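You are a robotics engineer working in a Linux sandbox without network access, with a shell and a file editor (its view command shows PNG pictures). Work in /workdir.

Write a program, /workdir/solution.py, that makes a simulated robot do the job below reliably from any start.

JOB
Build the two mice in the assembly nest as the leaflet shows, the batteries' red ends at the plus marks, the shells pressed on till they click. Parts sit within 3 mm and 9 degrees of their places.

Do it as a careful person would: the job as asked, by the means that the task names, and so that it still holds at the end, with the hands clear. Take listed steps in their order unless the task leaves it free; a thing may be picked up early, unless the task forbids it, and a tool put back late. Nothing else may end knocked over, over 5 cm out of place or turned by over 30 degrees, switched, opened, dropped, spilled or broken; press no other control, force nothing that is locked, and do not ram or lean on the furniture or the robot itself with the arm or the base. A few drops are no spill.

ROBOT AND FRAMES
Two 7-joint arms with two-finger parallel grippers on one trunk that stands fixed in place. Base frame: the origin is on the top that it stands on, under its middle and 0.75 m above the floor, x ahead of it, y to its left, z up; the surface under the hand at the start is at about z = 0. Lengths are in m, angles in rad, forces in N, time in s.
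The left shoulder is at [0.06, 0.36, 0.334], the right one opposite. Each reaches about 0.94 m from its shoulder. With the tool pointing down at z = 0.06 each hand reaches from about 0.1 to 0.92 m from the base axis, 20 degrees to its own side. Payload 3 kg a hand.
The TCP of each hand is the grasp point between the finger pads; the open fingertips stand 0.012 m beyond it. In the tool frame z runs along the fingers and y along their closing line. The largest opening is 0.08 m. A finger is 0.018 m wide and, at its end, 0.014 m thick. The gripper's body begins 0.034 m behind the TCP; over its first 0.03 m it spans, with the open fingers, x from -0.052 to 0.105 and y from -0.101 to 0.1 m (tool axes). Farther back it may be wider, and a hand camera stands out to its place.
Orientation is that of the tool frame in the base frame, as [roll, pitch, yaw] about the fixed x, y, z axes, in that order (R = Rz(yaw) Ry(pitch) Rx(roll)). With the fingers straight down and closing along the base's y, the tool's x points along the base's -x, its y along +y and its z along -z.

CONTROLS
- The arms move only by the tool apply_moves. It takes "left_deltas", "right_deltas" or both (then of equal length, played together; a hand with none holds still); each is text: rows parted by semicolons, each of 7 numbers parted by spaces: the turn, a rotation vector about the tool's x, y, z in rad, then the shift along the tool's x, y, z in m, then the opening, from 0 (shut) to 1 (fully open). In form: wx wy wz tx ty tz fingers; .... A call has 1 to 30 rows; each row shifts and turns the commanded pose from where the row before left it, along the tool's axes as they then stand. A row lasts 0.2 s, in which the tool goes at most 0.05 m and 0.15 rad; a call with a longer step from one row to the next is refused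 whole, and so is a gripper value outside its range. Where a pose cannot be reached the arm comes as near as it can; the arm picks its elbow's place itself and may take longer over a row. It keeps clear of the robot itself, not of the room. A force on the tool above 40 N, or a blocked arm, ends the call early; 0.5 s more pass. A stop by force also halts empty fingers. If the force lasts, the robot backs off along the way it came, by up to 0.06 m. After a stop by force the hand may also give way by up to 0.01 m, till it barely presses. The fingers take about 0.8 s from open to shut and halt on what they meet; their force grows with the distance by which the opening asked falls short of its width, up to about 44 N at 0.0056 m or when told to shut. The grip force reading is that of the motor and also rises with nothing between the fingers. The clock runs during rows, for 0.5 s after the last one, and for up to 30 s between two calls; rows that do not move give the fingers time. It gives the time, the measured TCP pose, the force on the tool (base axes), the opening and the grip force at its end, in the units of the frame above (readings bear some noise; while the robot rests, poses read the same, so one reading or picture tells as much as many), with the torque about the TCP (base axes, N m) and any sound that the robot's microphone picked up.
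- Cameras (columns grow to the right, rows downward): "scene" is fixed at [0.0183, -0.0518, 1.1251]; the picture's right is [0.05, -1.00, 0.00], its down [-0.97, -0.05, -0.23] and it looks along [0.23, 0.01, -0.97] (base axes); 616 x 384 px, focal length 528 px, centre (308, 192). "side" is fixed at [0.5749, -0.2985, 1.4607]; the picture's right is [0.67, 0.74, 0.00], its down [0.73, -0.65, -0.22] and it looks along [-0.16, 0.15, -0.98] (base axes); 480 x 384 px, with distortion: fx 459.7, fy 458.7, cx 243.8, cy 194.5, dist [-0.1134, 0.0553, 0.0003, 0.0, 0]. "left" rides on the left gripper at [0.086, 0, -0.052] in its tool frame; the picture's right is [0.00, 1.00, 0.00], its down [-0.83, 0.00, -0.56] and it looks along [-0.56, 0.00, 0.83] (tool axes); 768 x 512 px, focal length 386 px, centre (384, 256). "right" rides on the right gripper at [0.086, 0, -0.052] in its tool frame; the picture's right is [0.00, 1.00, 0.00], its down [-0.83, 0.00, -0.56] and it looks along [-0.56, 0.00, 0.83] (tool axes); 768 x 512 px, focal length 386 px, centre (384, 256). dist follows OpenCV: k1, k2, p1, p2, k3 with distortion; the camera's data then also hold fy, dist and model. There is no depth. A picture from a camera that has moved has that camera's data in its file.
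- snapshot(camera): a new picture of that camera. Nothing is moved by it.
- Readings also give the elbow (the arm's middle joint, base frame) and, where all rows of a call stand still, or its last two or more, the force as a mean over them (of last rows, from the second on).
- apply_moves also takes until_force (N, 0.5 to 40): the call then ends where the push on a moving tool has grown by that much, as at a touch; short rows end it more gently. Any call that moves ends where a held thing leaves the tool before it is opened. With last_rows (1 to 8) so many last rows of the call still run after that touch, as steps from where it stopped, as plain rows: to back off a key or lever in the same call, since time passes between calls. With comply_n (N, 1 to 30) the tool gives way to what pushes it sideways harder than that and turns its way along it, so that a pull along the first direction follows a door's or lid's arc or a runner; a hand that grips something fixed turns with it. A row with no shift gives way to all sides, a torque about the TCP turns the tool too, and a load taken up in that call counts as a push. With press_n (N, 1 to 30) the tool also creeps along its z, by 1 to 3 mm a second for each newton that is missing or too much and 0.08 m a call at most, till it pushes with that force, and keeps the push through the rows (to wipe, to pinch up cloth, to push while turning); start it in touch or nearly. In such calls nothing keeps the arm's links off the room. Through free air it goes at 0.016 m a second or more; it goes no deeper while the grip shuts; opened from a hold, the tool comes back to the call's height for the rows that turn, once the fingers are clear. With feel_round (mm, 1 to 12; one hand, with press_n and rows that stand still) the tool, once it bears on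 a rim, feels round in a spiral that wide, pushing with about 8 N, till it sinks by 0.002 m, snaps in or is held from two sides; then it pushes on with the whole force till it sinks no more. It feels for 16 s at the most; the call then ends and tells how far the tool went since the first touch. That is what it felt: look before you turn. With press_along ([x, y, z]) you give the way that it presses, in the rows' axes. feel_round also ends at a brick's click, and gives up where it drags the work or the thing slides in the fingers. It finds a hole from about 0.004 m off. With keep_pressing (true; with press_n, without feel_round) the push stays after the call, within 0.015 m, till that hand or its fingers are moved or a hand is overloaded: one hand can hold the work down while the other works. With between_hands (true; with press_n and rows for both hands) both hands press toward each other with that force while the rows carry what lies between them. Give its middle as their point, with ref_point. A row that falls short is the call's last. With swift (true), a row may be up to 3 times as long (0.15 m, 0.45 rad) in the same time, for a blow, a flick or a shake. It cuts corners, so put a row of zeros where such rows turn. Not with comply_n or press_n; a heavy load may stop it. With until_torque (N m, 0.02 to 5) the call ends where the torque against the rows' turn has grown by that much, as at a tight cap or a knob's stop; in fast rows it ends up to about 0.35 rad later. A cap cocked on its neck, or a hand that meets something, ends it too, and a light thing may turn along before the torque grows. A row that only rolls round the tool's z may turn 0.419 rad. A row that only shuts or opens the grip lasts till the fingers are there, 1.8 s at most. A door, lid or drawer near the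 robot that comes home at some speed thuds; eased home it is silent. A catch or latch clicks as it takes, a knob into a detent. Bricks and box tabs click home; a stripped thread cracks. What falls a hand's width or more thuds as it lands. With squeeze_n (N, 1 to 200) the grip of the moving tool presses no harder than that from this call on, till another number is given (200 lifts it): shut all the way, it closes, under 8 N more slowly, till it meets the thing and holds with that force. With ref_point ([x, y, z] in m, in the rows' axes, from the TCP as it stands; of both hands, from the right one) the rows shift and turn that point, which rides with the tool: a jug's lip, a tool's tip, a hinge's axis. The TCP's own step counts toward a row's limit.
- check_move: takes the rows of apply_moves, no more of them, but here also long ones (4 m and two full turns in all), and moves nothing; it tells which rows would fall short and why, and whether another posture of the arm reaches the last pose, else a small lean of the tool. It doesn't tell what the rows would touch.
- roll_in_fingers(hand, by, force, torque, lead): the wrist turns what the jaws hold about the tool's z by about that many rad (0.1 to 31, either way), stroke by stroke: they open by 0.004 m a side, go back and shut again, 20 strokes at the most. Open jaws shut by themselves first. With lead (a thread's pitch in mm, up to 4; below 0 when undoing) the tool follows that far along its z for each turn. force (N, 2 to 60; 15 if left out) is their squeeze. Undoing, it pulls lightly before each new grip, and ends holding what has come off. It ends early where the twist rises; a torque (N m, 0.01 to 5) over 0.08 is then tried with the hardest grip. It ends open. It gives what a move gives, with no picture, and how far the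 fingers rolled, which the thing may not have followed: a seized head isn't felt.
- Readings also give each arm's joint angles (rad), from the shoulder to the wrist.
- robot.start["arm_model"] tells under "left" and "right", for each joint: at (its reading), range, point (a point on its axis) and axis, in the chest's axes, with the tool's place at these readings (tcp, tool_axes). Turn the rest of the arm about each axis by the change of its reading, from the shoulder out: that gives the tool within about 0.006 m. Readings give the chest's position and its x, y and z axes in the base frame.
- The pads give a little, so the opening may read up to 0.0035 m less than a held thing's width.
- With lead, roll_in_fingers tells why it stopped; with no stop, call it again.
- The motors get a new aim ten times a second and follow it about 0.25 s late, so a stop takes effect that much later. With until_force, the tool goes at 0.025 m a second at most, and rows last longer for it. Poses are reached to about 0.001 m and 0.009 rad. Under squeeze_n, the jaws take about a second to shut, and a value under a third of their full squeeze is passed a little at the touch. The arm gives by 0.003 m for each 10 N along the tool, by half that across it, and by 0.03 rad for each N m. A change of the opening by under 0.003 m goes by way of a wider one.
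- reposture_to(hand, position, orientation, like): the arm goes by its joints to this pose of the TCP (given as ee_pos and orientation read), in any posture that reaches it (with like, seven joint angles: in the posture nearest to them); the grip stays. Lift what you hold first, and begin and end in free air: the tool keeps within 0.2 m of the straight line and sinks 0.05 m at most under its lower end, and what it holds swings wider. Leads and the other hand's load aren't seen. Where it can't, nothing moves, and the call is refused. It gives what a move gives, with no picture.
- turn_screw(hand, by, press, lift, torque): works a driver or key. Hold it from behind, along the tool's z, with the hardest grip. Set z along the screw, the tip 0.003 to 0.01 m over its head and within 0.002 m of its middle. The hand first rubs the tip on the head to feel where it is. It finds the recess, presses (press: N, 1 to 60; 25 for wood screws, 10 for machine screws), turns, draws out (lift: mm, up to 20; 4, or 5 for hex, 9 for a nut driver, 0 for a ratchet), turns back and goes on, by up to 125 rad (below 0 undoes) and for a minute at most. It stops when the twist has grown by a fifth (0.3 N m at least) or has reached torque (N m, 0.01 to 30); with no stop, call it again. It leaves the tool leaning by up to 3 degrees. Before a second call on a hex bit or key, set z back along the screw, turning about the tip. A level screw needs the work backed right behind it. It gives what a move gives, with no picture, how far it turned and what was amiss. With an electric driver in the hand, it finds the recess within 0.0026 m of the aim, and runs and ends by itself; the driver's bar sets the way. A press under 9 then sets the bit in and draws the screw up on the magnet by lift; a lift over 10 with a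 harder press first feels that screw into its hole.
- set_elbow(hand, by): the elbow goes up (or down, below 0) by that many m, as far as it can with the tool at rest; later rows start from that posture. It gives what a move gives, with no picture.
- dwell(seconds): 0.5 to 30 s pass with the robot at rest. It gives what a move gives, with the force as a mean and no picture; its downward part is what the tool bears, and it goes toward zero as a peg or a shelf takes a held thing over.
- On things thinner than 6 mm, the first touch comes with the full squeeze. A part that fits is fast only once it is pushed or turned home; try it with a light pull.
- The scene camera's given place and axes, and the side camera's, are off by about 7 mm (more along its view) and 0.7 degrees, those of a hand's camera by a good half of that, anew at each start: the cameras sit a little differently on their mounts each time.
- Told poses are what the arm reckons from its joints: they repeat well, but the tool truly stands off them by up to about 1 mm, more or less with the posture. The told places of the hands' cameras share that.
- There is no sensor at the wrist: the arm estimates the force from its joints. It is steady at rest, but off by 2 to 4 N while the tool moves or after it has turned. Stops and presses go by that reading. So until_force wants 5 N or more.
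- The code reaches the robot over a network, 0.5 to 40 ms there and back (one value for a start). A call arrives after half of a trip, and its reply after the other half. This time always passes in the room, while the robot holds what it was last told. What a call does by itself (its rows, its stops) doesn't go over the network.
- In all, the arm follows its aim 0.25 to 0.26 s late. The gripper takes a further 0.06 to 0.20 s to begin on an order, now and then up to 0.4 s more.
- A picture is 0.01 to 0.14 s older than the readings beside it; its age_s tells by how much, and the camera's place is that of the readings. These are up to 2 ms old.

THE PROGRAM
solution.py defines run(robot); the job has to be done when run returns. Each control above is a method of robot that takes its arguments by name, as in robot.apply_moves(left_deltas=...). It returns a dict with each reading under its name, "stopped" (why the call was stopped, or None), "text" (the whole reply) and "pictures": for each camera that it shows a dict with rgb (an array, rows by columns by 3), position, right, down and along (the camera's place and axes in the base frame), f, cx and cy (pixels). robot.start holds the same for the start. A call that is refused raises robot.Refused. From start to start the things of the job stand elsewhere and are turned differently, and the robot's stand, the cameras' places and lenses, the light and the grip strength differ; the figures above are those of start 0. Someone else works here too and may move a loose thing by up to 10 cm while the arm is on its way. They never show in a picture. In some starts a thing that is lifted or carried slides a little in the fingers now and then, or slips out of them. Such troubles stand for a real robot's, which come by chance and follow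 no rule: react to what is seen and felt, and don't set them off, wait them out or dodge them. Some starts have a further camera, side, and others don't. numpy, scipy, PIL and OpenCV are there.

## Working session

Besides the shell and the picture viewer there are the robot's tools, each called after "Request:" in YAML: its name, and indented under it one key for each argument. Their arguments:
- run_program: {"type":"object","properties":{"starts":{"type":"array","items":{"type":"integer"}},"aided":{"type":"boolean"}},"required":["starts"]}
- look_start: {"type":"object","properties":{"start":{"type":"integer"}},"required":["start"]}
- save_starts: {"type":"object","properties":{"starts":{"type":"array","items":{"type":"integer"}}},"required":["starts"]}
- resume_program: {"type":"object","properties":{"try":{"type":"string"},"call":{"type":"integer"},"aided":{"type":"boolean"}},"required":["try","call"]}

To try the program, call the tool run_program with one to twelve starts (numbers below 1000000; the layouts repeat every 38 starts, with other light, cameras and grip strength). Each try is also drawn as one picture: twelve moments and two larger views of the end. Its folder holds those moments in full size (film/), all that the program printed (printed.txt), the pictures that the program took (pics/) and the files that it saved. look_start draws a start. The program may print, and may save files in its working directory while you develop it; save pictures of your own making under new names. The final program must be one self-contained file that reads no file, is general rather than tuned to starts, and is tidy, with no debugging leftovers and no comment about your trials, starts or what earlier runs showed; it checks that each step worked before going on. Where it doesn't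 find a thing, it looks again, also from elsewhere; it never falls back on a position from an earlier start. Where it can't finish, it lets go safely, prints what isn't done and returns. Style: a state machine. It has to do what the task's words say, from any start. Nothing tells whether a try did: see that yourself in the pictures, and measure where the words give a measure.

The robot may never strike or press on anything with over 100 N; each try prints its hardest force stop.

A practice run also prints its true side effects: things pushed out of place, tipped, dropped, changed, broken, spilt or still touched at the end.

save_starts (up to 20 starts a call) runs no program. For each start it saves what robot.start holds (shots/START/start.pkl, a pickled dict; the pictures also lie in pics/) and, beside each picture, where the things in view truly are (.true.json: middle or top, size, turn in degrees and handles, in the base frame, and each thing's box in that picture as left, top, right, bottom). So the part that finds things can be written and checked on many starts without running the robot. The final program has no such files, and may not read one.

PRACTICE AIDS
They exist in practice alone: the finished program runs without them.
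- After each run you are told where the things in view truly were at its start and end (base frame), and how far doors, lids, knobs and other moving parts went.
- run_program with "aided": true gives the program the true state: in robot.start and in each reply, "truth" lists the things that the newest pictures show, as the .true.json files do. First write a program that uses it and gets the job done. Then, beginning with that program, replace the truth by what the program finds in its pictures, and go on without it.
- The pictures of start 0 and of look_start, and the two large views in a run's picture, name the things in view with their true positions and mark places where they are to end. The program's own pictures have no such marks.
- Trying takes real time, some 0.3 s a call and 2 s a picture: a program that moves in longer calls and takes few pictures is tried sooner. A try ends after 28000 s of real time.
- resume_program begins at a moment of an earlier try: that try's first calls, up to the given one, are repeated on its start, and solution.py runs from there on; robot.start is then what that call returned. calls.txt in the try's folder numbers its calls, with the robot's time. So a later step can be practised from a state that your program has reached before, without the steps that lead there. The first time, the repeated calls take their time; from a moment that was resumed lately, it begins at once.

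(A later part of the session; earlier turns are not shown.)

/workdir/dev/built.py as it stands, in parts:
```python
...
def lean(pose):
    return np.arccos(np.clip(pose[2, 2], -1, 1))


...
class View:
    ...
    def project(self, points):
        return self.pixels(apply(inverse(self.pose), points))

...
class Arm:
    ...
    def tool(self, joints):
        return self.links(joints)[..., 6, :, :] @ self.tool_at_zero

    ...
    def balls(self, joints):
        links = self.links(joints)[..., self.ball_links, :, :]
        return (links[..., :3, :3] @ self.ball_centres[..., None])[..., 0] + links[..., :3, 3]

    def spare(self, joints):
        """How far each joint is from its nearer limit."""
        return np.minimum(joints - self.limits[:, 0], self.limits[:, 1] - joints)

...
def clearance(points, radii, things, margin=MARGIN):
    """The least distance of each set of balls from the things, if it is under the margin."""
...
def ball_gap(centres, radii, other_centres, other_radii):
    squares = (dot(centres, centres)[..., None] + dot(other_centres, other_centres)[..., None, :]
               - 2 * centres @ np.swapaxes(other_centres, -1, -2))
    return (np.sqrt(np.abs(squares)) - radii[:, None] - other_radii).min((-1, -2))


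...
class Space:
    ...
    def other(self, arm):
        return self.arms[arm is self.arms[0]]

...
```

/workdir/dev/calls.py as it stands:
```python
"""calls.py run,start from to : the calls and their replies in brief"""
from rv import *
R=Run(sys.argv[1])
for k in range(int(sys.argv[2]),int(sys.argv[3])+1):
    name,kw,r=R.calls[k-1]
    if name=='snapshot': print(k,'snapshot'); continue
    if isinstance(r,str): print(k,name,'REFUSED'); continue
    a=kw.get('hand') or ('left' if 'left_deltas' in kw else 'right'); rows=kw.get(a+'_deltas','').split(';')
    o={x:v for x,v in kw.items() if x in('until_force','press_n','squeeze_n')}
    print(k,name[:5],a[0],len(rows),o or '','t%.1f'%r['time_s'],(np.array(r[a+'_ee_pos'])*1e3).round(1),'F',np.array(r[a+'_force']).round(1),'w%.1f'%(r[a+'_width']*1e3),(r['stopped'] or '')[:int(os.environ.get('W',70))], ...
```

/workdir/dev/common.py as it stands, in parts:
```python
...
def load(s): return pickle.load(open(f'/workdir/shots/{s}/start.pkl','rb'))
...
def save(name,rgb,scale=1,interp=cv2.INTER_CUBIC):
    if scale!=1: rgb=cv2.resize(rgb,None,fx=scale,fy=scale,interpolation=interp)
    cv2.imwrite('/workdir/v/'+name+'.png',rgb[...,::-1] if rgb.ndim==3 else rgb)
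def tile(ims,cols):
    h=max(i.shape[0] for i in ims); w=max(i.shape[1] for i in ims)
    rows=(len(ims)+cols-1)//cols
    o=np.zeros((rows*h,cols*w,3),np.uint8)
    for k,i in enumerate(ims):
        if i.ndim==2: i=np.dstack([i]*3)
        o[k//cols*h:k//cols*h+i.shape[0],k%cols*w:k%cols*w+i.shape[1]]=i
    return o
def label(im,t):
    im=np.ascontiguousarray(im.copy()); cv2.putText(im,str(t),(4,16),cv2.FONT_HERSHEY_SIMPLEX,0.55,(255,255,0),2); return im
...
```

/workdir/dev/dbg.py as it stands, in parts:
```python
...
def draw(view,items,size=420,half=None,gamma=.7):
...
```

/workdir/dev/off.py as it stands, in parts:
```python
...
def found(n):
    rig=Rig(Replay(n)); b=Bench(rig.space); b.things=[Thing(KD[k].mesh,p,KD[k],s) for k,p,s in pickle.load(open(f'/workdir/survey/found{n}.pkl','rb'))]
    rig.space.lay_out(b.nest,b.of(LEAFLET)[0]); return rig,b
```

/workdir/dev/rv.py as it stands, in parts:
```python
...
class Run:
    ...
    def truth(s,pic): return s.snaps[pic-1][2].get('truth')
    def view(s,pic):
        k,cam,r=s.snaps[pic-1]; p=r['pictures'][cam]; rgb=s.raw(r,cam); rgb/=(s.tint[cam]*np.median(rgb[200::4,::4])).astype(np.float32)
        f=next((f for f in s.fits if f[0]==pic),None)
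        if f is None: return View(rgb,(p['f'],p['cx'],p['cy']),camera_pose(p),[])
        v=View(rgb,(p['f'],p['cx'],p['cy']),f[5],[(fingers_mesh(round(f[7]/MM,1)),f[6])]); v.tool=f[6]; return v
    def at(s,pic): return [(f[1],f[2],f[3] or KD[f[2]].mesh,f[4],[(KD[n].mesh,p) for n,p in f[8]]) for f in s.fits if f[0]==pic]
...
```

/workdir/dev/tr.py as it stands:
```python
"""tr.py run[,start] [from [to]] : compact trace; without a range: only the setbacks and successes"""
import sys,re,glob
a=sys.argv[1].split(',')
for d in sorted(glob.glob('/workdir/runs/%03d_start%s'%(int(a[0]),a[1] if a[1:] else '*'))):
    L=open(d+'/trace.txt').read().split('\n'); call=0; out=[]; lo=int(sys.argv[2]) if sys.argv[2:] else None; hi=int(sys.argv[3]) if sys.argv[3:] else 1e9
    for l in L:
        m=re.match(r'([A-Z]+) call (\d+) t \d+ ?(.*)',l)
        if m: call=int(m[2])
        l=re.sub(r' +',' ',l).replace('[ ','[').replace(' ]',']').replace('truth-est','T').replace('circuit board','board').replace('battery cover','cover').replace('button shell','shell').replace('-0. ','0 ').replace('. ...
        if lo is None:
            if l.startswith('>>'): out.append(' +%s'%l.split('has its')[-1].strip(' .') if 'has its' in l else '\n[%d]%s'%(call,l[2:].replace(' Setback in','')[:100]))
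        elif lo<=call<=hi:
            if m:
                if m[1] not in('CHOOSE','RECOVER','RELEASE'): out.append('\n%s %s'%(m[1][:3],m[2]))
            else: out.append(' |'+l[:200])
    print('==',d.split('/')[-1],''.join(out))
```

```bash
cd /workdir/dev; python - <<'E'
from rv import *
def crop(r,pic,c,half=60):
    R=Run(r); v=R.view(pic); u=v.project(np.array([c]))[0]
    im=(255*np.clip(v.rgb/2.3,0,1)**.7).astype(np.uint8)
    return label(cv2.resize(cv2.getRectSubPix(im,(2*half,2*half),tuple(map(float,u))),(420,420),interpolation=cv2.INTER_CUBIC)[::-1,::-1].copy(),'%s %d'%(r,pic))
def ov(r,pic,key):
    R=Run(r); v=R.view(pic)
    for tag,name,m,p,o in R.at(pic):
        if key in name: return label(draw(v,[(m,p,o)]),'%s %d %s'%(r,pic,tag))
ims=[crop('26,21',83,(.205,.065,.009),40),ov('26,21',80,'rec'),ov('26,21',79,'rec'),ov('26,17',80,'blue b'),ov('26,17',84,'blue b'),ov('26,17',122,'blue b'),ov('26,20',40,'wheel'),ov('26,20',54,'batt'),ov('26,20',47,'base')]
save('rv',tile(ims,3))
R=Run('26,17'); print([t for t in R.truth(80) if 'blue but' in t['name']])
R=Run('26,20')
for p in range(47,130):
    if p<=len(R.snaps):
        t=[t for t in R.truth(p) or [] if t['name']=='blue mouse base' and 'centre' in t]
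        if t: print(p,R.snaps[p-1][0],t[0]['centre'],t[0]['tilt'],end='; ')
E
python calls.py 26,20 312 324 | cut -c1-200;  python tr.py 26,20 195 280 | cut -c1-330 | head -20
```

```text
[{'name': 'blue button shell', 'centre': [0.583, -0.374, 0.015], 'size': [0.057, 0.051, 0.03], 'yaw': -145.0, 'tilt': 0, 'foot_top_z': [0.0, 0.03]}]
47 280 [0.365, -0.315, 0.028] 0; 48 283 [0.365, -0.315, 0.028] 0; 49 289 [0.365, -0.315, 0.028] 0; 50 294 [0.365, -0.315, 0.028] 0; 51 298 [0.365, -0.315, 0.028] 0; 52 305 [0.365, -0.315, 0.028] 0; 53 311 [0.365, -0.315, 0.028] 0; 54 315 [0.365, -0.315, 0.028] 0; 55 323 [0.365, -0.315, 0.028] 0; 56 325 [0.365, -0.315, 0.028] 0; 57 327 [0.365, -0.315, 0.028] 0; 58 329 [0.365, -0.315, 0.028] 0; 59 332 [0.365, -0.315, 0.028] 0; 60 335 [0.365, -0.315, 0.028] 0; 61 340 [0.365, -0.315, 0.028] 0; 62 342 [0.365, -0.315, 0.028] 0; 63 344 [0.365, -0.315, 0.028] 0; 64 346 [0.365, -0.315, 0.028] 0; 65 350 [0.365, -0.315, 0.028] 0; 66 353 [0.365, -0.315, 0.028] 0; 67 357 [0.365, -0.315, 0.028] 0; 68 360 [0.365, -0.315, 0.028] 0; 69 362 [0.365, -0.315, 0.028] 0; 70 364 [0.365, -0.315, 0.028] 0; 71 366 [0.365, -0.315, 0.028] 0; 72 368 [0.365, -0.315, 0.028] 0; 73 370 [0.365, -0.315, 0.028] 0; 74 372 [0.365, -0.315, 0.028] 0; 75 374 [0.365, -0.315, 0.028] 0; 76 378 [0.365, -0.315, 0.028] 0; 77 387 [0.365, -0.315, 0.028] 0; 78 395 [0.365, -0.315, 0.028] 0; 79 397 [0.365, -0.315, 0.028] 0; 80 399 [0.365, -0.315, 0.028] 0; 81 401 [0.365, -0.315, 0.028] 0; 82 405 [0.365, -0.315, 0.028] 0; 83 411 [0.365, -0.315, 0.028] 0; 84 414 [0.365, -0.315, 0.028] 0; 85 418 [0.365, -0.315, 0.028] 0; 86 422 [0.365, -0.315, 0.028] 0; 87 425 [0.365, -0.315, 0.028] 0; 88 429 [0.365, -0.315, 0.028] 0; 89 436 [0.365, -0.315, 0.028] 0; 90 438 [0.365, -0.315, 0.028] 0; 91 444 [0.365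, -0.315, 0.028] 0; 92 449 [0.365, -0.315, 0.028] 0; 93 454 [0.365, -0.315, 0.028] 0; 94 456 [0.365, -0.315, 0.028] 0; 95 458 [0.365, -0.315, 0.028] 0; 96 460 [0.365, -0.315, 0.028] 0; 97 462 [0.365, -0.315, 0.028] 0; 98 466 [0.365, -0.315, 0.028] 0; 99 474 [0.365, -0.315, 0.028] 0; 100 486 [0.37, -0.317, 0.03] 7; 101 488 [0.37, -0.317, 0.03] 7; 102 499 [0.37, -0.317, 0.03] 7; 103 510 [0.37, -0.317, 0.03] 7; 104 512 [0.37, -0.317, 0.03] 7; 105 514 [0.37, -0.317, 0.03] 7; 312 snapshot
313 repos r 1  t522.1 [  76.9 -524.5   99.5] F [-9.5  4.3  1.5] w79.9   
314 repos r 1  t523.6 [  52.6 -493.5   85.5] F [-10.    4.6   2. ] w79.9   
315 apply r 4 {'until_force': 10} t525.6 [  52.7 -493.2   58.9] F [0.4 0.9 0.7] w79.9   
316 snapshot
317 apply r 5 {'until_force': 10} t527.6 [  54.1 -493.    42.4] F [-0.3 -0.5 -0.4] w36.1   
318 apply r 10 {'until_force': 7} t530.2 [  54.4 -493.2   15.1] F [-0.6  1.   5.2] w36.1   
319 apply r 3 {'squeeze_n': 25} t531.7 [  54.1 -494.1   15. ] F [-1.2 -1.1  5.3] w0.0   
320 apply r 3 {'squeeze_n': 200} t533.6 [  54.  -494.5   15. ] F [-1.1 -0.1  0.2] w36.1   
321 apply r 6  t535.3 [  54.1 -492.6   83.6] F [-1.3 -1.7 -0.7] w36.1   
322 apply r 3 {'squeeze_n': 200} t536.8 [  54.1 -492.6   83.6] F [-1.3 -1.7 -0.7] w79.6   
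323 repos r 1  t540.2 [ 115.8 -549.7  116.5] F [ 1.4 -1.5 -0.3] w79.6   
324 snapshot
== 026_start20 
EXA 197 | found holder 1.35; wheel 1.14 pic 39
PLA 202 | pick right grip 12 cost 1.1 total 12.9 gap 12 [203.6 -422.2 25.9] ['blue'] [1.6 0.7 -1.5 2.9 0.6 1.2 -0.7] T [0.4 0.2 0.1] tilt 9/0
GRA 202 | refit wheel [-1.5 0.1 0 0 0 0.2] 0.77 pic 40 T [1.8 0.3 0.1] tilt 9/0 |>> Setback in GRASP: the fingers shut to 13.9 mm on the wheel
EXA 216 | found holder 1.36; wheel 1.15 pic 41
PLA 224 | pick right grip 13 cost 1.1 total 13.9 gap 12 [203.6 -421.9 26] ['blue'] [-1.9 0.7 1.5 2.9 -0.8 1.4 -2.7] T [0.4 -0.1 0] tilt 9/0
GRA 224 | refit wheel [-1 -0.9 0.1 0 0 0.4] 0.68 pic 42 T [1.4 1 -0.1] tilt 9/0 |>> Setback in GRASP: the fingers shut to 13.9 mm on the wheel
EXA 239 | found holder 1.37; wheel 1.19 pic 43
PLA 248 | pick right grip 12 cost 1.1 total 14.9 gap 12 [203.5 -422.3 26.1] ['blue'] [1.6 0.7 -1.5 2.9 0.6 1.2 -0.7] T [0.5 0.3 -0.1] tilt 9/0
GRA 248 | refit wheel [-1.1 0.1 0 0 0 0.2] 0.83 pic 44 T [1.6 0.4 -0.1] tilt 9/0
INS 262 | grip [-0.3 0 -0.1] [0.1 45.3 0] moved 0.3 score 0.71 w 5.5 pic 45 T [1.2 0 -0] tilt 8/0 | put blue cost 0.5 [392.9 -315.7 63.1] [0.2 -0.1 0 2.9 0 0.3 -3]
ALI 263 | REFUSED reposture_to right [475 -516 257] it found no way there; nothing moved | REFUSED reposture_to right [506 -399 246] it found no way there; nothing moved | REFUSED reposture_to right [509 -269 293] it found no way there; nothing moved | REFUSED reposture_to right [393 -316 101] it found no way there; nothing move
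LOW 274 | lowered [0.8 0.1 0.6 -0.2 0.2 0.2] F [-0.8 -0.9 2.6] []
CHE 278 | refit blue base [-0.3 -0.4 0.1 0 0 -0.1] 0.60 pic 47 T [0.7 0.3 -5.4] tilt 0/0 | refit wheel [0 0.3 0 0.3 0 0.1] 0.56 pic 47 T [0.6 -0.3 0.2] tilt 28/0 |>> The blue mouse has its wheel.
```

View /workdir/v/rv.png

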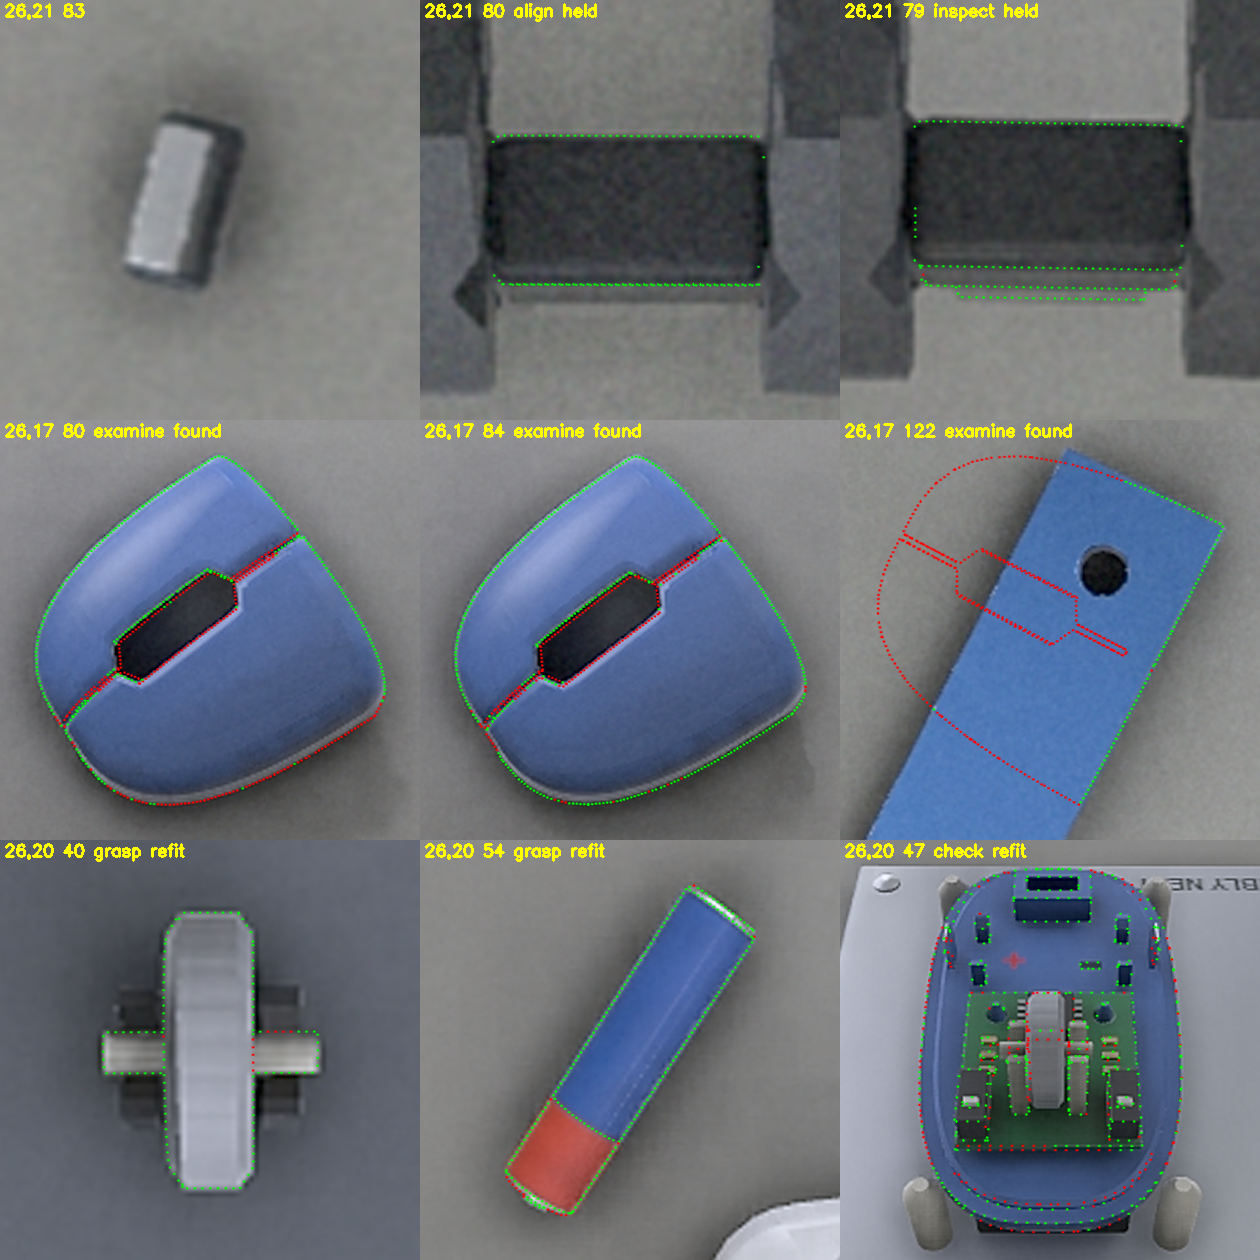

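```bash
cd /workdir/dev; python tr.py 26,20 474 488 | cut -c1-260; python calls.py 26,20 474 488 | cut -c1-200; python tr.py 26,34 352 405 | cut -c1-250; python calls.py 26,34 365 371 | cut -c1-200; grep -n "40 N\|above" ../runs/026_start34/trace.txt | cut -c1-250; python tr.py 26,32 485 545 | cut -c1-260
```

```text
== 026_start20 
EXA 481 | refit blue base [0.6 -2.5 0.3 0.1 0 3.8] 0.23 pic 100 T [4.2 0.9 -7.5] tilt 7/1 | found battery 0.74 pic 100
PLA 487 |>> Setback in PLAN: there is no way to grip the battery
EXA 487 | refit blue base [3.1 0.6 0.5 0.1 0.1 2.2] 0.41 pic 101 T [1.2 0.1 -8] tilt 7/1 | found battery 0.71 pic 101
474 apply r 3 {'until_force': 10} t820.9 [ 363.9 -339.3   87.9] F [-0.9  0.3  0. ] w79.6   
475 snapshot
476 apply r 5 {'until_force': 10} t823.0 [ 364.6 -337.8   70.4] F [-0.7  0.1  0. ] w36.5   
477 apply r 9 {'until_force': 7} t825.3 [ 365.1 -337.2   42.4] F [ 0.6 -0.3 -0.8] w36.5   
478 apply r 3 {'squeeze_n': 25} t826.8 [ 365.4 -337.    43.7] F [1.8 3.  2. ] w2.4   
479 apply r 3 {'squeeze_n': 200} t828.5 [ 365.6 -336.9   43.7] F [ 0.5 -0.3 -0.8] w36.3   
480 apply r 5  t830.0 [ 364.9 -337.2   83.8] F [ 0.4  0.4 -0.5] w36.3   
481 apply r 3 {'squeeze_n': 200} t831.5 [ 364.9 -337.3   83.7] F [ 0.4  0.3 -0.7] w80.1   
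482 repos r 1  t839.6 [ 339.1 -842.7  221.3] F [-1.5  2.  -0.7] w80.1   
483 repos r 1  t842.0 [ 468.8 -543.7  590.6] F [-2.9  1.5  1.6] w80.1   
484 repos r 1  t843.6 [ 399.7 -360.   600.5] F [-4.3  2.4  0.8] w80.1   
485 repos l 1  t846.3 [597.2  15.9 387.9] F [1.9 0.7 1.8] w79.9   
486 repos l 1  t849.0 [ 360.4 -302.6   92.6] F [ 2.   1.8 -0.5] w79.9   
487 snapshot
488 repos l 1  t877.9 [ 400.2 -270.4   92.4] F [1.2 0.5 0.6] w79.9   
== 026_start34 
INS 366 | grip [-0.3 0 -0.4] [0 -9.6 0.4] moved 1.8 score 0.69 w 14.9 pic 60 T [-0.8 -0.2 0.4] tilt 90/78 | put white cost 0.4 [340.5 -105.6 52.6] [0.2 0.7 0.7 2 0 1 -2.2]
ALI 367 | REFUSED reposture_to left [280 -32 166] it found no way there; nothing moved |>> Setback in ALIGN: the left arm was stopped: it fell short
INS 370 | grip [0 0 0.1] [0.1 -1.1 -0] moved 0.3 score 0.71 w 14.9 pic 61 T [-0.3 -0.9 0.9] tilt 82/69 | put white cost 1.4 [340.3 -105.5 52.8] [0.2 0.6 0.7 2 0 0.9 -2.2]
ALI 371 | grip [0.1 0 0] [0.1 0.1 0] moved 0.1 score 0.76 w 14.9 pic 62 T [-0.3 -0.7 0.1] tilt 13/0 | refit white base [0 0.1 -0.3 -0.2 -0.2 0.5] 0.43 pic 62 T [-0.9 -1.1 -10.2] tilt 0/0
LOW 377 | lowered [-3 0.3 -5.8 0 0 0.1] F [-0.2 0 1.2] [] |>> Setback in LOWER: the receiver stopped 6.6 mm short
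INS 381 | grip [0.1 0 -0] [0 0 0.1] moved 0.1 score 0.73 w 14.9 pic 63 T [-0.3 0 -0] tilt 13/0 | put white cost 1.4 [340 -105.5 52.4] [0.2 0.6 0.7 2 0 0.9 -2.2]
ALI 382 | grip [0 0 -0] [0.1 0 0] moved 0.0 score 0.76 w 14.9 pic 64 T [0.1 -0.9 0.4] tilt 13/0 | refit white base [-0.4 0 -0.3 -0.2 0 0.1] 0.40 pic 64 T [-0.5 -1.1 -9.9] tilt 0/0
LOW 385 | lowered [-3 -0.1 -6.2 0.1 0 -0.2] F [-0.4 -0.4 1.2] [] |>> Setback in LOWER: the receiver stopped 6.9 mm short
INS 389 | grip [0 0 -0] [0.1 0 0] moved 0.1 score 0.75 w 14.9 pic 65 T [-0.3 -0.4 -0.4] tilt 13/0 | put white cost 1.4 [339.6 -105.4 52.1] [0.2 0.6 0.7 2 0 0.9 -2.2]
ALI 390 | grip [0 0 -0] [0.1 0 0.1] moved 0.0 score 0.77 w 14.9 pic 66 T [0.1 -0.4 -0.2] tilt 13/0 | refit white base [0.2 -0.2 0 0.1 -0.1 0.2] 0.42 pic 66 T [-0.7 -0.9 -10] tilt 0/0
LOW 393 | lowered [-1.9 0.2 -7.2 0.2 0 0.1] F [0.7 0.7 0.9] [] |>> Setback in LOWER: the receiver stopped 7.2 mm short
INS 397 | grip [0 0 -0] [0 0 0.1] moved 0.1 score 0.74 w 14.9 pic 67 T [-0.1 -0.1 0.1] tilt 13/0 | put white cost 1.4 [339.7 -105.8 52.1] [0.2 0.6 0.7 2 0 0.9 -2.2]
ALI 398 | grip [0 0 -0] [0.1 -0.1 0] moved 0.0 score 0.77 w 14.9 pic 68 T [-0.3 -0.2 -0.4] tilt 13/0 | refit white base [-0.1 0 0 0 0 0.1] 0.39 pic 68 T [-0.7 -0.9 -10] tilt 0/0
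LOW 401 | lowered [-1 0.8 0.4 0.3 -0.3 0] F [-0.4 -1.7 0.6] []
365 apply l 3 {'squeeze_n': 200} t613.6 [202.6 150.6  15.1] F [ 0.2 -0.5  4.7] w14.9   
366 apply l 6  t615.5 [204.2 151.2  86. ] F [ 0.2  1.2 -0.4] w14.9   
367 snapshot
368 reposture_to REFUSED
369 apply l 15  t618.2 [198.3 108.2  84.2] F [0.5 1.8 0.3] w14.9   
370 apply l 3  t618.9 [198.3 108.5  84.1] F [0.5 1.4 0.2] w14.9   
371 snapshot
72:   call 130 apply_moves stopped in row 1 (right hand): the force on the tool passed its limit at 40 N (the readings are from after the stop); the commanded pose is now the measured one None
== 026_start32 
INS 493 | grip [0.2 -0.1 0.3] [0 -0.7 -0.1] moved 0.7 score 0.57 w 55.9 pic 88 T [-0.7 0 0.5] tilt 0/0 | put blue cost 0.4 [376.4 -115.1 39.7] [1 0.5 0 2.1 0 0.5 -2.1]
ALI 494 | grip [-0.2 -0.2 0.1] [-0.4 -0.1 0.4] moved 0.6 score 0.18 w 55.4 pic 89 T [-5.6 -0.9 -5.1] tilt 2/0 | refit blue base [-1.1 -0.1 0.2 0 0.1 0.4] 0.41 pic 89 T [-0.4 0.2 -9.4] tilt 0/0
LOW 501 | lowered [2.3 0.2 -7.1 0 0.3 0.2] F [1.3 -0.2 0.3] [] |>> Setback in LOWER: the blue shell stopped 7.1 mm short
INS 504 | grip [-0.9 0.1 -0.9] [-0.9 -8.1 0.2] moved 5.8 score 0.25 w 55.4 pic 90 T [-3.9 -0.3 -6] tilt 3/8 | put None cost 0.1 [180.3 -94.9 14.5] [1.4 0.3 -0.1 2.4 0 0.6 -0.2]
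ALI 505 | grip [-1.6 0.1 1.4] [-0.2 -3.1 -0.6] moved 3.8 score 0.34 w 54.8 pic 91 T [-0.1 -5 -9.3] tilt 11/3 |>> Setback in ALIGN: the blue shell has shifted in the fingers
INS 511 | grip [-0.2 -0.1 0.1] [0.2 0.3 0.2] moved 0.5 score 0.34 w 54.8 pic 92 T [0 -5.1 -9.2] tilt 11/3 | put None cost 0.1 [180.2 -93.2 14.6] [1.4 0.3 -0.1 2.4 0 0.7 -0.2]
ALI 512 | grip [-0.1 0 0.2] [0 0.2 0] moved 0.3 score 0.34 w 54.8 pic 93 T [-0.1 -4.9 -9.1] tilt 14/0
LOW 515 | lowered [2.2 0 -11 -0.1 -0.2 -0.1] F [-2.1 -1.4 2.7] [] |>> Setback in LOWER: the blue shell stopped 8.4 mm short
INS 519 | grip [-0.2 -0.2 3.9] [-0.5 -15.1 -0.1] moved 11.0 score 0.38 w 55.1 pic 94 T [0.1 -3.2 -7.1] tilt 0/15 | put None cost 0.1 [180.4 -93.4 15.2] [1.5 0.4 -0.2 2.2 0 1 -0.2]
ALI 520 | grip [-0.1 0 -0] [-0.1 -0.3 0.1] moved 0.2 score 0.44 w 55.1 pic 95 T [-0.1 -1.3 -8.3] tilt 15/0
LOW 525 | lowered [7.3 -0.6 -11.6 -0.2 0 -0.1] F [0.6 0 2.3] [] |>> Setback in LOWER: the blue shell stopped 10.8 mm short
INS 528 | grip [0.3 0 0.1] [0.1 -0.2 -0.4] moved 0.6 score 0.36 w 55.1 pic 96 T [0.3 -0.8 -8] tilt 13/0 | put None cost 0.2 [180.4 -93.6 15.4] [1.5 0.4 -0.2 2.1 0 1 -0.2]
ALI 529 | grip [-0.1 0 0] [0 0 0] moved 0.1 score 0.43 w 55.1 pic 97 T [0.1 -0.9 -8.4] tilt 13/0
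LOW 532 | lowered [5.2 -0.7 -11.5 0 -0.2 0.1] F [1.4 0.3 1.2] [] |>> Setback in LOWER: the blue shell stopped 9.5 mm short
INS 535 | grip [-1 0 3.6] [-0.6 -3.5 -0.4] moved 5.3 score 0.40 w 55.1 pic 98 T [-0.7 -1.4 -5.5] tilt 8/4 | put None cost 0.3 [194.3 -79.6 16] [0.1 0.6 1 2.4 0 0.6 1]
ALI 536 | grip [-2.6 0.1 2.8] [0.7 2 0.4] moved 5.1 score 0.57 w 55.1 pic 99 T [-0.6 -0.1 -1.9] tilt 12/2 |>> Setback in ALIGN: the blue shell has shifted in the fingers
INS 543 | grip [-0.3 0 0.3] [0.1 0 0.1] moved 0.4 score 0.52 w 55.1 pic 100 T [0 -0.1 -1] tilt 12/2 | put None cost 0.1 [189.8 -89.1 19.7] [0.7 0.5 0.5 2.2 0 1 0.4]
ALI 544 | call 545 reposture_to stopped (left hand): the held thing left the tool; the commanded pose is now the measured one thud |>> Setback in ALIGN: the left arm was stopped: stopped (left hand): the held thing left the tool; the commanded pose is now the 
```

```bash
cd /workdir/dev; python tr.py 26,34 112 135 | cut -c1-260; python calls.py 26,34 125 134 | cut -c1-170; cat > t_refuse.py <<'E'
from rv import *
import glob
for d in sorted(sum((glob.glob('/workdir/runs/%03d_*'%int(r)) for r in sys.argv[1:]),[])):
    start,calls=pickle.load(open(d+'/rec.pkl','rb')); n=int(d.split('start')[1])%38
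    rig,b=found(n); sp=rig.space; last=start; prevref=False
    for k,(name,kw,r) in enumerate(calls):
        if name=='reposture_to' and isinstance(r,str) and not prevref:
            a=rig.arms[kw['hand']=='right']; o=sp.other(a); q0=np.array(last[a.name+'_joint angles']); q1=np.array(kw['like']); qo=np.array(last[o.name+'_joint angles'])
            path=np.linspace(q0,q1,12); balls=a.balls(path); T=a.tool(path); L=a.ball_links; R_=a.radii
            leaf=clearance(balls[:,L>1],R_[L>1],[b.of(LEAFLET)[0]],.2); oth=ball_gap(balls,R_,o.balls(qo),o.radii); slf=ball_gap(balls[:,L>3],R_[L>3],balls[:,L<=1],R_[L<=1])
            wr=np.linalg.norm(balls[:,np.flatnonzero(L==4)[-1]]-o.shoulder,axis=1)
            print(d[-11:],k+1,a.name[0],np.round(q0,1),np.round(q1,1),'to',(T[-1,:3,3]*1e3).round(),'lean %.0f'%np.degrees(lean(T[-1])),'leaf %.0f oth %.0f self %.0f wr %.0f spare %.2f'%(leaf.min()*1e3,oth.min()*1e3,slf.min()*1e3,wr.min()*1e3,a.spare(q1).min()),r[:25])
        if name=='reposture_to': prevref=isinstance(r,str)
        if name=='snapshot': prevref=False
        if not isinstance(r,str) and name!='snapshot': last=r
E
OMP_NUM_THREADS=1 python t_refuse.py 25 26 | cut -c1-230
```

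```text
== 026_start34 
CHE 113 | refit white base [-0.2 0.1 0.1 0 0 0.1] 0.76 pic 22 T [0 0 -0] tilt 0/0 | refit board [0.3 0.4 0 -0.1 0.1 0] 0.68 pic 22 T [-0.6 0.5 -0] tilt 0/0 |>> The white mouse has its board.
EXA 116 | found board 1.48 pic 23
PLA 121 | pick right grip 36 cost 1.2 total 8.0 gap 12 [241.4 -555.2 8.5] ['blue'] [1.1 0.5 -1.5 2.9 0 0.7 -0.8] T [-0.4 0.2 0.5] tilt 0/0
GRA 121 | refit board [0 -0.2 0 -0.1 0 -0] 0.83 pic 24 T [-0.4 0.1 0.5] tilt 0/0 | call 130 apply_moves stopped in row 1 (right hand): the force on the tool passed its limit at 40 N (the readings are from after the stop); the commanded pose is now the measured
INS 131 | grip [-0.6 -0.1 1.5] [-0.1 0.2 0.3] moved 1.7 score 0.69 w 13.9 pic 25 T [-0.2 0.6 -0.2] tilt 0/0 | put None cost 0.6 [154.1 -19.9 24.7] [-0.3 0.6 1.3 2.7 0 0.7 1]
ALI 132 | REFUSED reposture_to right [375 -687 235] it found no way there; nothing moved | grip [-0.1 0 0] [0 0 -0.1] moved 0.2 score 0.60 w 13.9 pic 26 T [0.5 -0.1 -0.2] tilt 0/0
125 repos r 1  t201.8 [ 234.9 -557.5   94.7] F [-0.6  0.7  0.4] w79.9   
126 apply r 4 {'until_force': 10} t203.8 [ 235.1 -557.4   67.8] F [-1.  -0.4  0.2] w79.9   
127 snapshot
128 apply r 5 {'until_force': 10} t205.9 [ 235.1 -557.4   51.4] F [-0.1  0.3 -1.4] w26.1   
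129 apply r 9 {'until_force': 7} t208.2 [ 235.1 -557.4   23. ] F [1.3 1.  3.5] w26.4   
130 apply r 3 {'squeeze_n': 25} t209.1 [ 235.3 -557.    23.2] F [0.4 0.  0.3] w14.2 stopped in row 1 (right hand): the force on the tool passed its limit   
131 apply r 6  t210.8 [ 235.6 -557.5   95.4] F [ 0.4 -0.1 -1.6] w13.9   
132 snapshot
133 reposture_to REFUSED
134 apply r 16  t216.0 [ 375.1 -687.5  234.8] F [ 0.7 -2.7 -1.5] w13.9   
/025_start1 39 l [ 0.3  0.2  0.7  2.6 -0.   0.6 -2.6] [ 0.8 -0.   0.5  2.5  0.4  0.  -1.7] to [ 276. -151.  257.] lean 146 leaf 194 oth 154 self 142 wr 396 spare 0.51 it found no way there; no
/025_start3 381 r [ 1.2  0.3  0.1  2.4 -0.1  0.4 -0.8] [ 1.3 -0.  -0.3  2.6  0.1 -0.1 -0.4] to [332.  89. 228.] lean 148 leaf 200 oth 113 self 144 wr 347 spare 0.40 it found no way there; no
/025_start3 432 r [ 0.9  0.2  0.1  2.1 -0.1 -0.2 -0.1] [ 0.7 -0.1 -0.2  2.8  0.1  0.5 -1.2] to [ 380. -193.  123.] lean 176 leaf 93 oth 164 self 119 wr 401 spare 0.23 it found no way there; no
026_start10 561 l [ 0.  -0.4 -0.3  2.3 -0.2  0.2 -1.7] [ 0.1 -1.  -0.6  2.3 -0.3  0.  -2.6] to [327. 676. 829.] lean 80 leaf 200 oth 466 self 181 wr 929 spare 0.62 it found no way there; no
026_start17 41 l [ 0.8  0.   0.1  2.8  0.1 -0.1 -0.7] [ 0.6  0.1 -0.   2.7 -0.   0.3 -0.2] to [401. 139.  85.] lean 179 leaf 82 oth 313 self 119 wr 534 spare 0.35 it found no way there; no
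026_start17 188 l [ 0.9  0.8  0.4  1.4 -0.3  0.9 -0.1] [ 1.2  0.8  0.2  1.5 -0.2  0.9 -1.4] to [ 236. -334.   98.] lean 180 leaf 130 oth 51 self 216 wr 200 spare 0.92 it found no way there; no
026_start20 265 r [ 1.3  0.2 -1.5  2.6  0.4  1.2 -1.1] [ 1.1 -0.1 -1.6  2.3  0.3  1.3 -1.5] to [ 475. -516.  257.] lean 148 leaf 66 oth 475 self 161 wr 856 spare 0.78 it found no way there; no
026_start21 235 l [-0.3  0.4 -0.   2.3  0.   0.5  0.5] [-0.4 -0.2  0.   2.5  0.1 -0.3 -0.1] to [592. 602. 475.] lean 113 leaf 129 oth 469 self 155 wr 931 spare 0.28 it found no way there; no
026_start21 256 l [0.3 0.9 1.2 1.8 0.5 0.3 1.3] [ 0.4  1.1  1.   2.2  0.1 -0.3  1.9] to [ 173. -281.   86.] lean 129 leaf 200 oth 41 self 184 wr 286 spare 0.19 it found no way there; no
026_start21 268 l [0.7 0.2 0.2 1.9 1.7 0.8 0.2] [1.1 0.6 0.3 1.9 2.5 0.3 0.3] to [ 173. -280.   86.] lean 129 leaf 200 oth 40 self 175 wr 222 spare 0.35 it found no way there; no
026_start21 278 r [-0.5  0.2  1.1  2.8 -0.4  1.4  0. ] [-0.8  0.6  1.4  2.9 -0.8  1.4  0.4] to [ 173. -280.   86.] lean 129 leaf 200 oth 338 self 18 wr 586 spare 0.14 it found no way there; no
026_start21 287 l [0.4 0.7 0.7 1.6 0.1 0.3 0.8] [ 0.4  1.1  1.   2.2  0.1 -0.3  1.9] to [ 173. -280.   86.] lean 129 leaf 127 oth 41 self 184 wr 323 spare 0.19 it found no way there; no
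026_start21 301 r [-0.4  0.   0.9  2.8  0.   1.3  0. ] [-0.8  0.6  1.4  2.9 -0.8  1.4  0.4] to [ 174. -280.   86.] lean 129 leaf 192 oth 338 self 19 wr 586 spare 0.14 it found no way there; no
026_start21 311 l [ 0.3  0.6  0.9  2.1  0.2 -0.3  1.5] [ 0.4  1.1  1.   2.2  0.1 -0.3  1.9] to [ 173. -280.   86.] lean 129 leaf 195 oth 41 self 184 wr 325 spare 0.19 it found no way there; no
026_start21 325 l [ 0.5  0.3  0.7  2.   1.9 -0.1  0.3] [1.1 0.6 0.3 1.9 2.5 0.3 0.3] to [ 173. -281.   86.] lean 129 leaf 193 oth 39 self 172 wr 221 spare 0.35 it found no way there; no
026_start21 333 r [-0.4  0.   0.9  2.8  0.   1.3  0. ] [-0.8  0.6  1.4  2.9 -0.8  1.4  0.4] to [ 173. -280.   86.] lean 129 leaf 192 oth 339 self 18 wr 587 spare 0.14 it found no way there; no
026_start21 342 l [ 0.3  0.5  0.7  2.2 -0.   0.3  1.7] [ 0.4  1.1  1.   2.2  0.1 -0.3  1.9] to [ 173. -280.   86.] lean 129 leaf 192 oth 41 self 184 wr 326 spare 0.19 it found no way there; no
026_start28 169 l [ 1.2  0.8  0.   1.4  0.3  0.9 -0.6] [ 1.3  0.7 -0.   1.7 -0.   0.8 -0.9] to [ 216. -304.   94.] lean 180 leaf 174 oth 39 self 208 wr 199 spare 1.02 it found no way there; no
026_start32 304 l [ 0.5  0.2  0.3  1.6 -0.1  0.8 -1. ] [ 1.2  0.7  0.2  1.6 -0.2  0.8 -1. ] to [ 235. -311.   95.] lean 180 leaf 115 oth 60 self 211 wr 214 spare 0.98 it found no way there; no
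026_start32 628 l [0.3 0.7 1.  2.3 0.  0.4 1.6] [0.3 1.1 1.  2.  0.  0.7 1.3] to [ 124. -229.   86.] lean 130 leaf 200 oth 45 self 181 wr 323 spare 0.67 it found no way there; no
026_start32 632 l [0.3 0.7 1.  2.2 0.  0.4 1.6] [0.3 1.1 1.  2.  0.  0.7 1.3] to [ 124. -229.   86.] lean 129 leaf 200 oth 45 self 181 wr 322 spare 0.66 it found no way there; no
026_start32 636 l [0.3 0.7 1.  2.2 0.  0.4 1.6] [0.3 1.1 1.  2.  0.  0.7 1.3] to [ 124. -229.   86.] lean 129 leaf 200 oth 46 self 181 wr 323 spare 0.66 it found no way there; no
026_start32 640 l [0.3 0.7 1.  2.2 0.1 0.4 1.6] [0.3 1.1 1.  2.  0.  0.7 1.3] to [ 124. -229.   86.] lean 129 leaf 200 oth 45 self 181 wr 322 spare 0.66 it found no way there; no
026_start32 654 l [0.2 0.4 0.9 1.9 0.1 0.9 1. ] [0.3 1.1 1.  2.  0.  0.7 1.3] to [ 124. -229.   86.] lean 130 leaf 200 oth 46 self 196 wr 323 spare 0.67 it found no way there; no
026_start32 667 l [ 0.2  0.7  0.9  1.8 -0.1  0.9  1.1] [0.3 1.1 1.  2.  0.  0.7 1.3] to [ 124. -228.   86.] lean 130 leaf 147 oth 46 self 196 wr 323 spare 0.67 it found no way there; no
026_start32 683 l [0.4 0.6 0.8 2.  0.1 0.9 1.1] [0.3 1.1 1.  2.  0.  0.7 1.3] to [ 124. -229.   86.] lean 130 leaf 200 oth 46 self 195 wr 324 spare 0.67 it found no way there; no
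026_start32 702 l [0.1 0.7 0.8 1.6 0.1 1.5 0.7] [0.3 1.1 1.  2.  0.  0.7 1.3] to [ 124. -229.   86.] lean 130 leaf 74 oth 46 self 197 wr 324 spare 0.67 it found no way there; no
026_start33 37 l [ 0.7  0.3  0.   2.4 -0.   0.4  0.7] [ 0.5 -0.   0.1  2.6  0.4 -0.2  0. ] to [545. 104. 274.] lean 137 leaf 59 oth 362 self 132 wr 554 spare 0.37 it found no way there; no
026_start33 124 r [ 0.3  0.3  0.   2.5 -0.   0.4 -2.8] [ 0.1 -0.2  0.2  2.9  0.1 -0.5 -3.3] to [ 503. -228.  287.] lean 128 leaf 32 oth 437 self 94 wr 685 spare 0.10 it found no way there; no
026_start34 133 r [ 1.1  0.4 -1.5  2.9 -0.1  0.7 -0.8] [ 0.8 -0.  -1.6  2.3 -0.1  1.1 -0.1] to [ 375. -687.  235.] lean 164 leaf 183 oth 456 self 76 wr 866 spare 0.75 it found no way there; no
026_start34 216 l [ 0.9  0.4  0.2  2.  -0.1  0.4 -0.7] [ 1.3  0.8  0.   1.6 -0.   0.8 -1.8] to [ 227. -323.   98.] lean 180 leaf 191 oth 39 self 201 wr 193 spare 0.97 it found no way there; no
026_start34 359 l [-0.3 -0.8  1.8  2.8  2.2  0.  -3.1] [-0.3 -0.9  2.4  2.7  2.6 -0.2 -3.6] to [203. 150.  86.] lean 132 leaf 200 oth 275 self 46 wr 457 spare 0.09 it found no way there; no
026_start34 368 l [-0.4 -0.7  2.5  2.9  2.  -0.3 -2.9] [-0.7 -0.2  2.1  2.6  1.6 -0.2 -3.1] to [280. -32. 166.] lean 149 leaf 200 oth 197 self 13 wr 381 spare 0.42 it found no way there; no
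```

```bash
cd /workdir
cd dev; cp -r src src_bak3; cat t_plan.py; cat both.sh; cat x_lab.py; sed -n 30,81p src/a_geometry.py
```

```text
"""dry run of the planner on found layouts"""
from off import *
def gi(p,kind): return kind.grips.index(p.grip)
def dry(n):
    rig,b=found(n); P=Planner(rig.space,b); out=[]; t0=time.time()
    for a in rig.arms: a.joints=a.rest
    def move(part,colours,depth=0):
        for _ in range(7):
            o=P.burden(part)
            if o: out.append('burden'); move(o,(),depth+1); continue
            pick=P.fetch(part,colours)
            if not pick:
                o=P.remedy(part,colours) if depth<2 else None
                if isinstance(o,Reach): out.append('SHOVE %s %s gap%.0f tilt%.0f c%.1f'%(part.kind.name,(o.push[:2,3]*1e3).round(),o.gap*1e3,180-lean(o.pose)/DEG,o.cost)); part.pose=o.push@part.pose; continue
                if not o: raise Setback('STUCK %s at %s'%(part.kind.name,part.centre.round(3)))
                out.append('blocker'); move(o,(),depth+1); continue
            a=pick.arm; a.load=part; a.grip=pick.grip.held; d=P.destination(a,pick.grip,colours); a.load=None
            nm=''.join(w[:3] for w in part.kind.name.split())
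            if pick.grip.cost>2.4 or pick.cost>11 or os.environ.get('V'): out.append('%s%s:%s g%.1f c%.1f'%('' if d.colour else '~',nm,a.name[0],pick.grip.cost,pick.cost))
            part.pose=d.place if d.host is None else d.host.pose@d.place
            if d.colour:
                b.things.remove(part); b.built.append(part); P.spoilt.clear()
                if d.colour in b.mice: m=b.mice[d.colour]; m.mesh=m.mesh.joined(part.mesh,d.place)
                else: b.mice[d.colour]=part
                return d.colour
            P.spoilt[part.kind]+=3
            if not colours: return
        raise Setback('LOOP '+part.kind.name)
    try:
        for p in [p for p in b.parts if lies_over(p,b.nest) and p.kind not in BASES.values()]: out.append('nest'); move(p,())
        for step in STEPS:
            pend=list(COLOURS)
            while pend:
                C=[(p,[c for c in pend if step[c] is p.kind]) for p in b.of(*[step[c] for c in pend])]
                C=[(f.cost if (f:=P.fetch(p,c)) else 99,p,c) for p,c in C]; _,p,c=min(C,key=lambda t:t[0])
                pend.remove(move(p,c))
    except Setback as e: out.append(str(e))
    print(n,'%.0fs'%(time.time()-t0),' '.join(out),flush=True)
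if __name__=='__main__':
    for n in map(int,sys.argv[1:]): dry(n)
#!/bin/bash
# usage: both.sh script args... : runs halves in parallel
export OMP_NUM_THREADS=1 OPENBLAS_NUM_THREADS=1; s=$1; shift; A=("$@"); h=$(( (${#A[@]}+1)/2 ))
python $s "${A[@]:0:$h}" > /tmp/a.txt 2>&1 & python $s "${A[@]:$h}" > /tmp/b.txt 2>&1; wait; cat /tmp/a.txt /tmp/b.txt
import built as S, numpy as np, pickle, time, re
from built import *
KD={k.name:k for tier in SEARCH_ORDER for k in tier}
def setup(robot,n):
    job=Job(robot); b=job.bench; b.things=[Thing(KD[k].mesh,p,KD[k],s) for k,p,s in pickle.load(open(f'/workdir/survey/found{n}.pkl','rb'))]
    job.space.lay_out(b.nest,b.of(LEAFLET)[0])
    for a in job.rig.arms: job.rig.move(a,shift(z=max(.38-a.pose[2,3],0))@a.aim,pace=.04,rest=0)
    for a in job.rig.arms: job.rig.look(a)
    return job


def pose_of(step):
    """The pose for a shift and a rotation vector (six numbers)."""
    pose = shift(*step[:3])
    pose[:3, :3] = Rotation.from_rotvec(step[3:]).as_matrix()
    return pose


def step_of(pose):
    return np.r_[pose[:3, 3], Rotation.from_matrix(pose[:3, :3]).as_rotvec()]


def inverse(pose):
    return np.linalg.inv(pose)


def apply(pose, points):
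    """Points of any shape moved by one pose, or a list of points moved by each of many poses."""
    if pose.ndim == 2:
        return (points.reshape(-1, 3) @ pose[:3, :3].T + pose[:3, 3]).reshape(points.shape)
    return points @ np.swapaxes(pose[..., :3, :3], -1, -2) + pose[..., None, :3, 3]


def about(point, motion):
    return shift(*point) @ motion @ shift(*-point)


def gap(a, b):
    """Distance and angle between two poses."""
    step = step_of(inverse(a) @ b)
    return np.linalg.norm(step[:3]), np.linalg.norm(step[3:])


def heading(pose):
    return np.arctan2(pose[1, 0], pose[0, 0]) / DEG


def lean(pose):
    return np.arccos(np.clip(pose[2, 2], -1, 1))


def dot(a, b):
    return (a * b).sum(-1)


def unit(vectors):
    return vectors / (np.linalg.norm(vectors, axis=-1, keepdims=True) + 1e-12)


# ---------------------------------------------------------------- meshes (drawn in mm)
```

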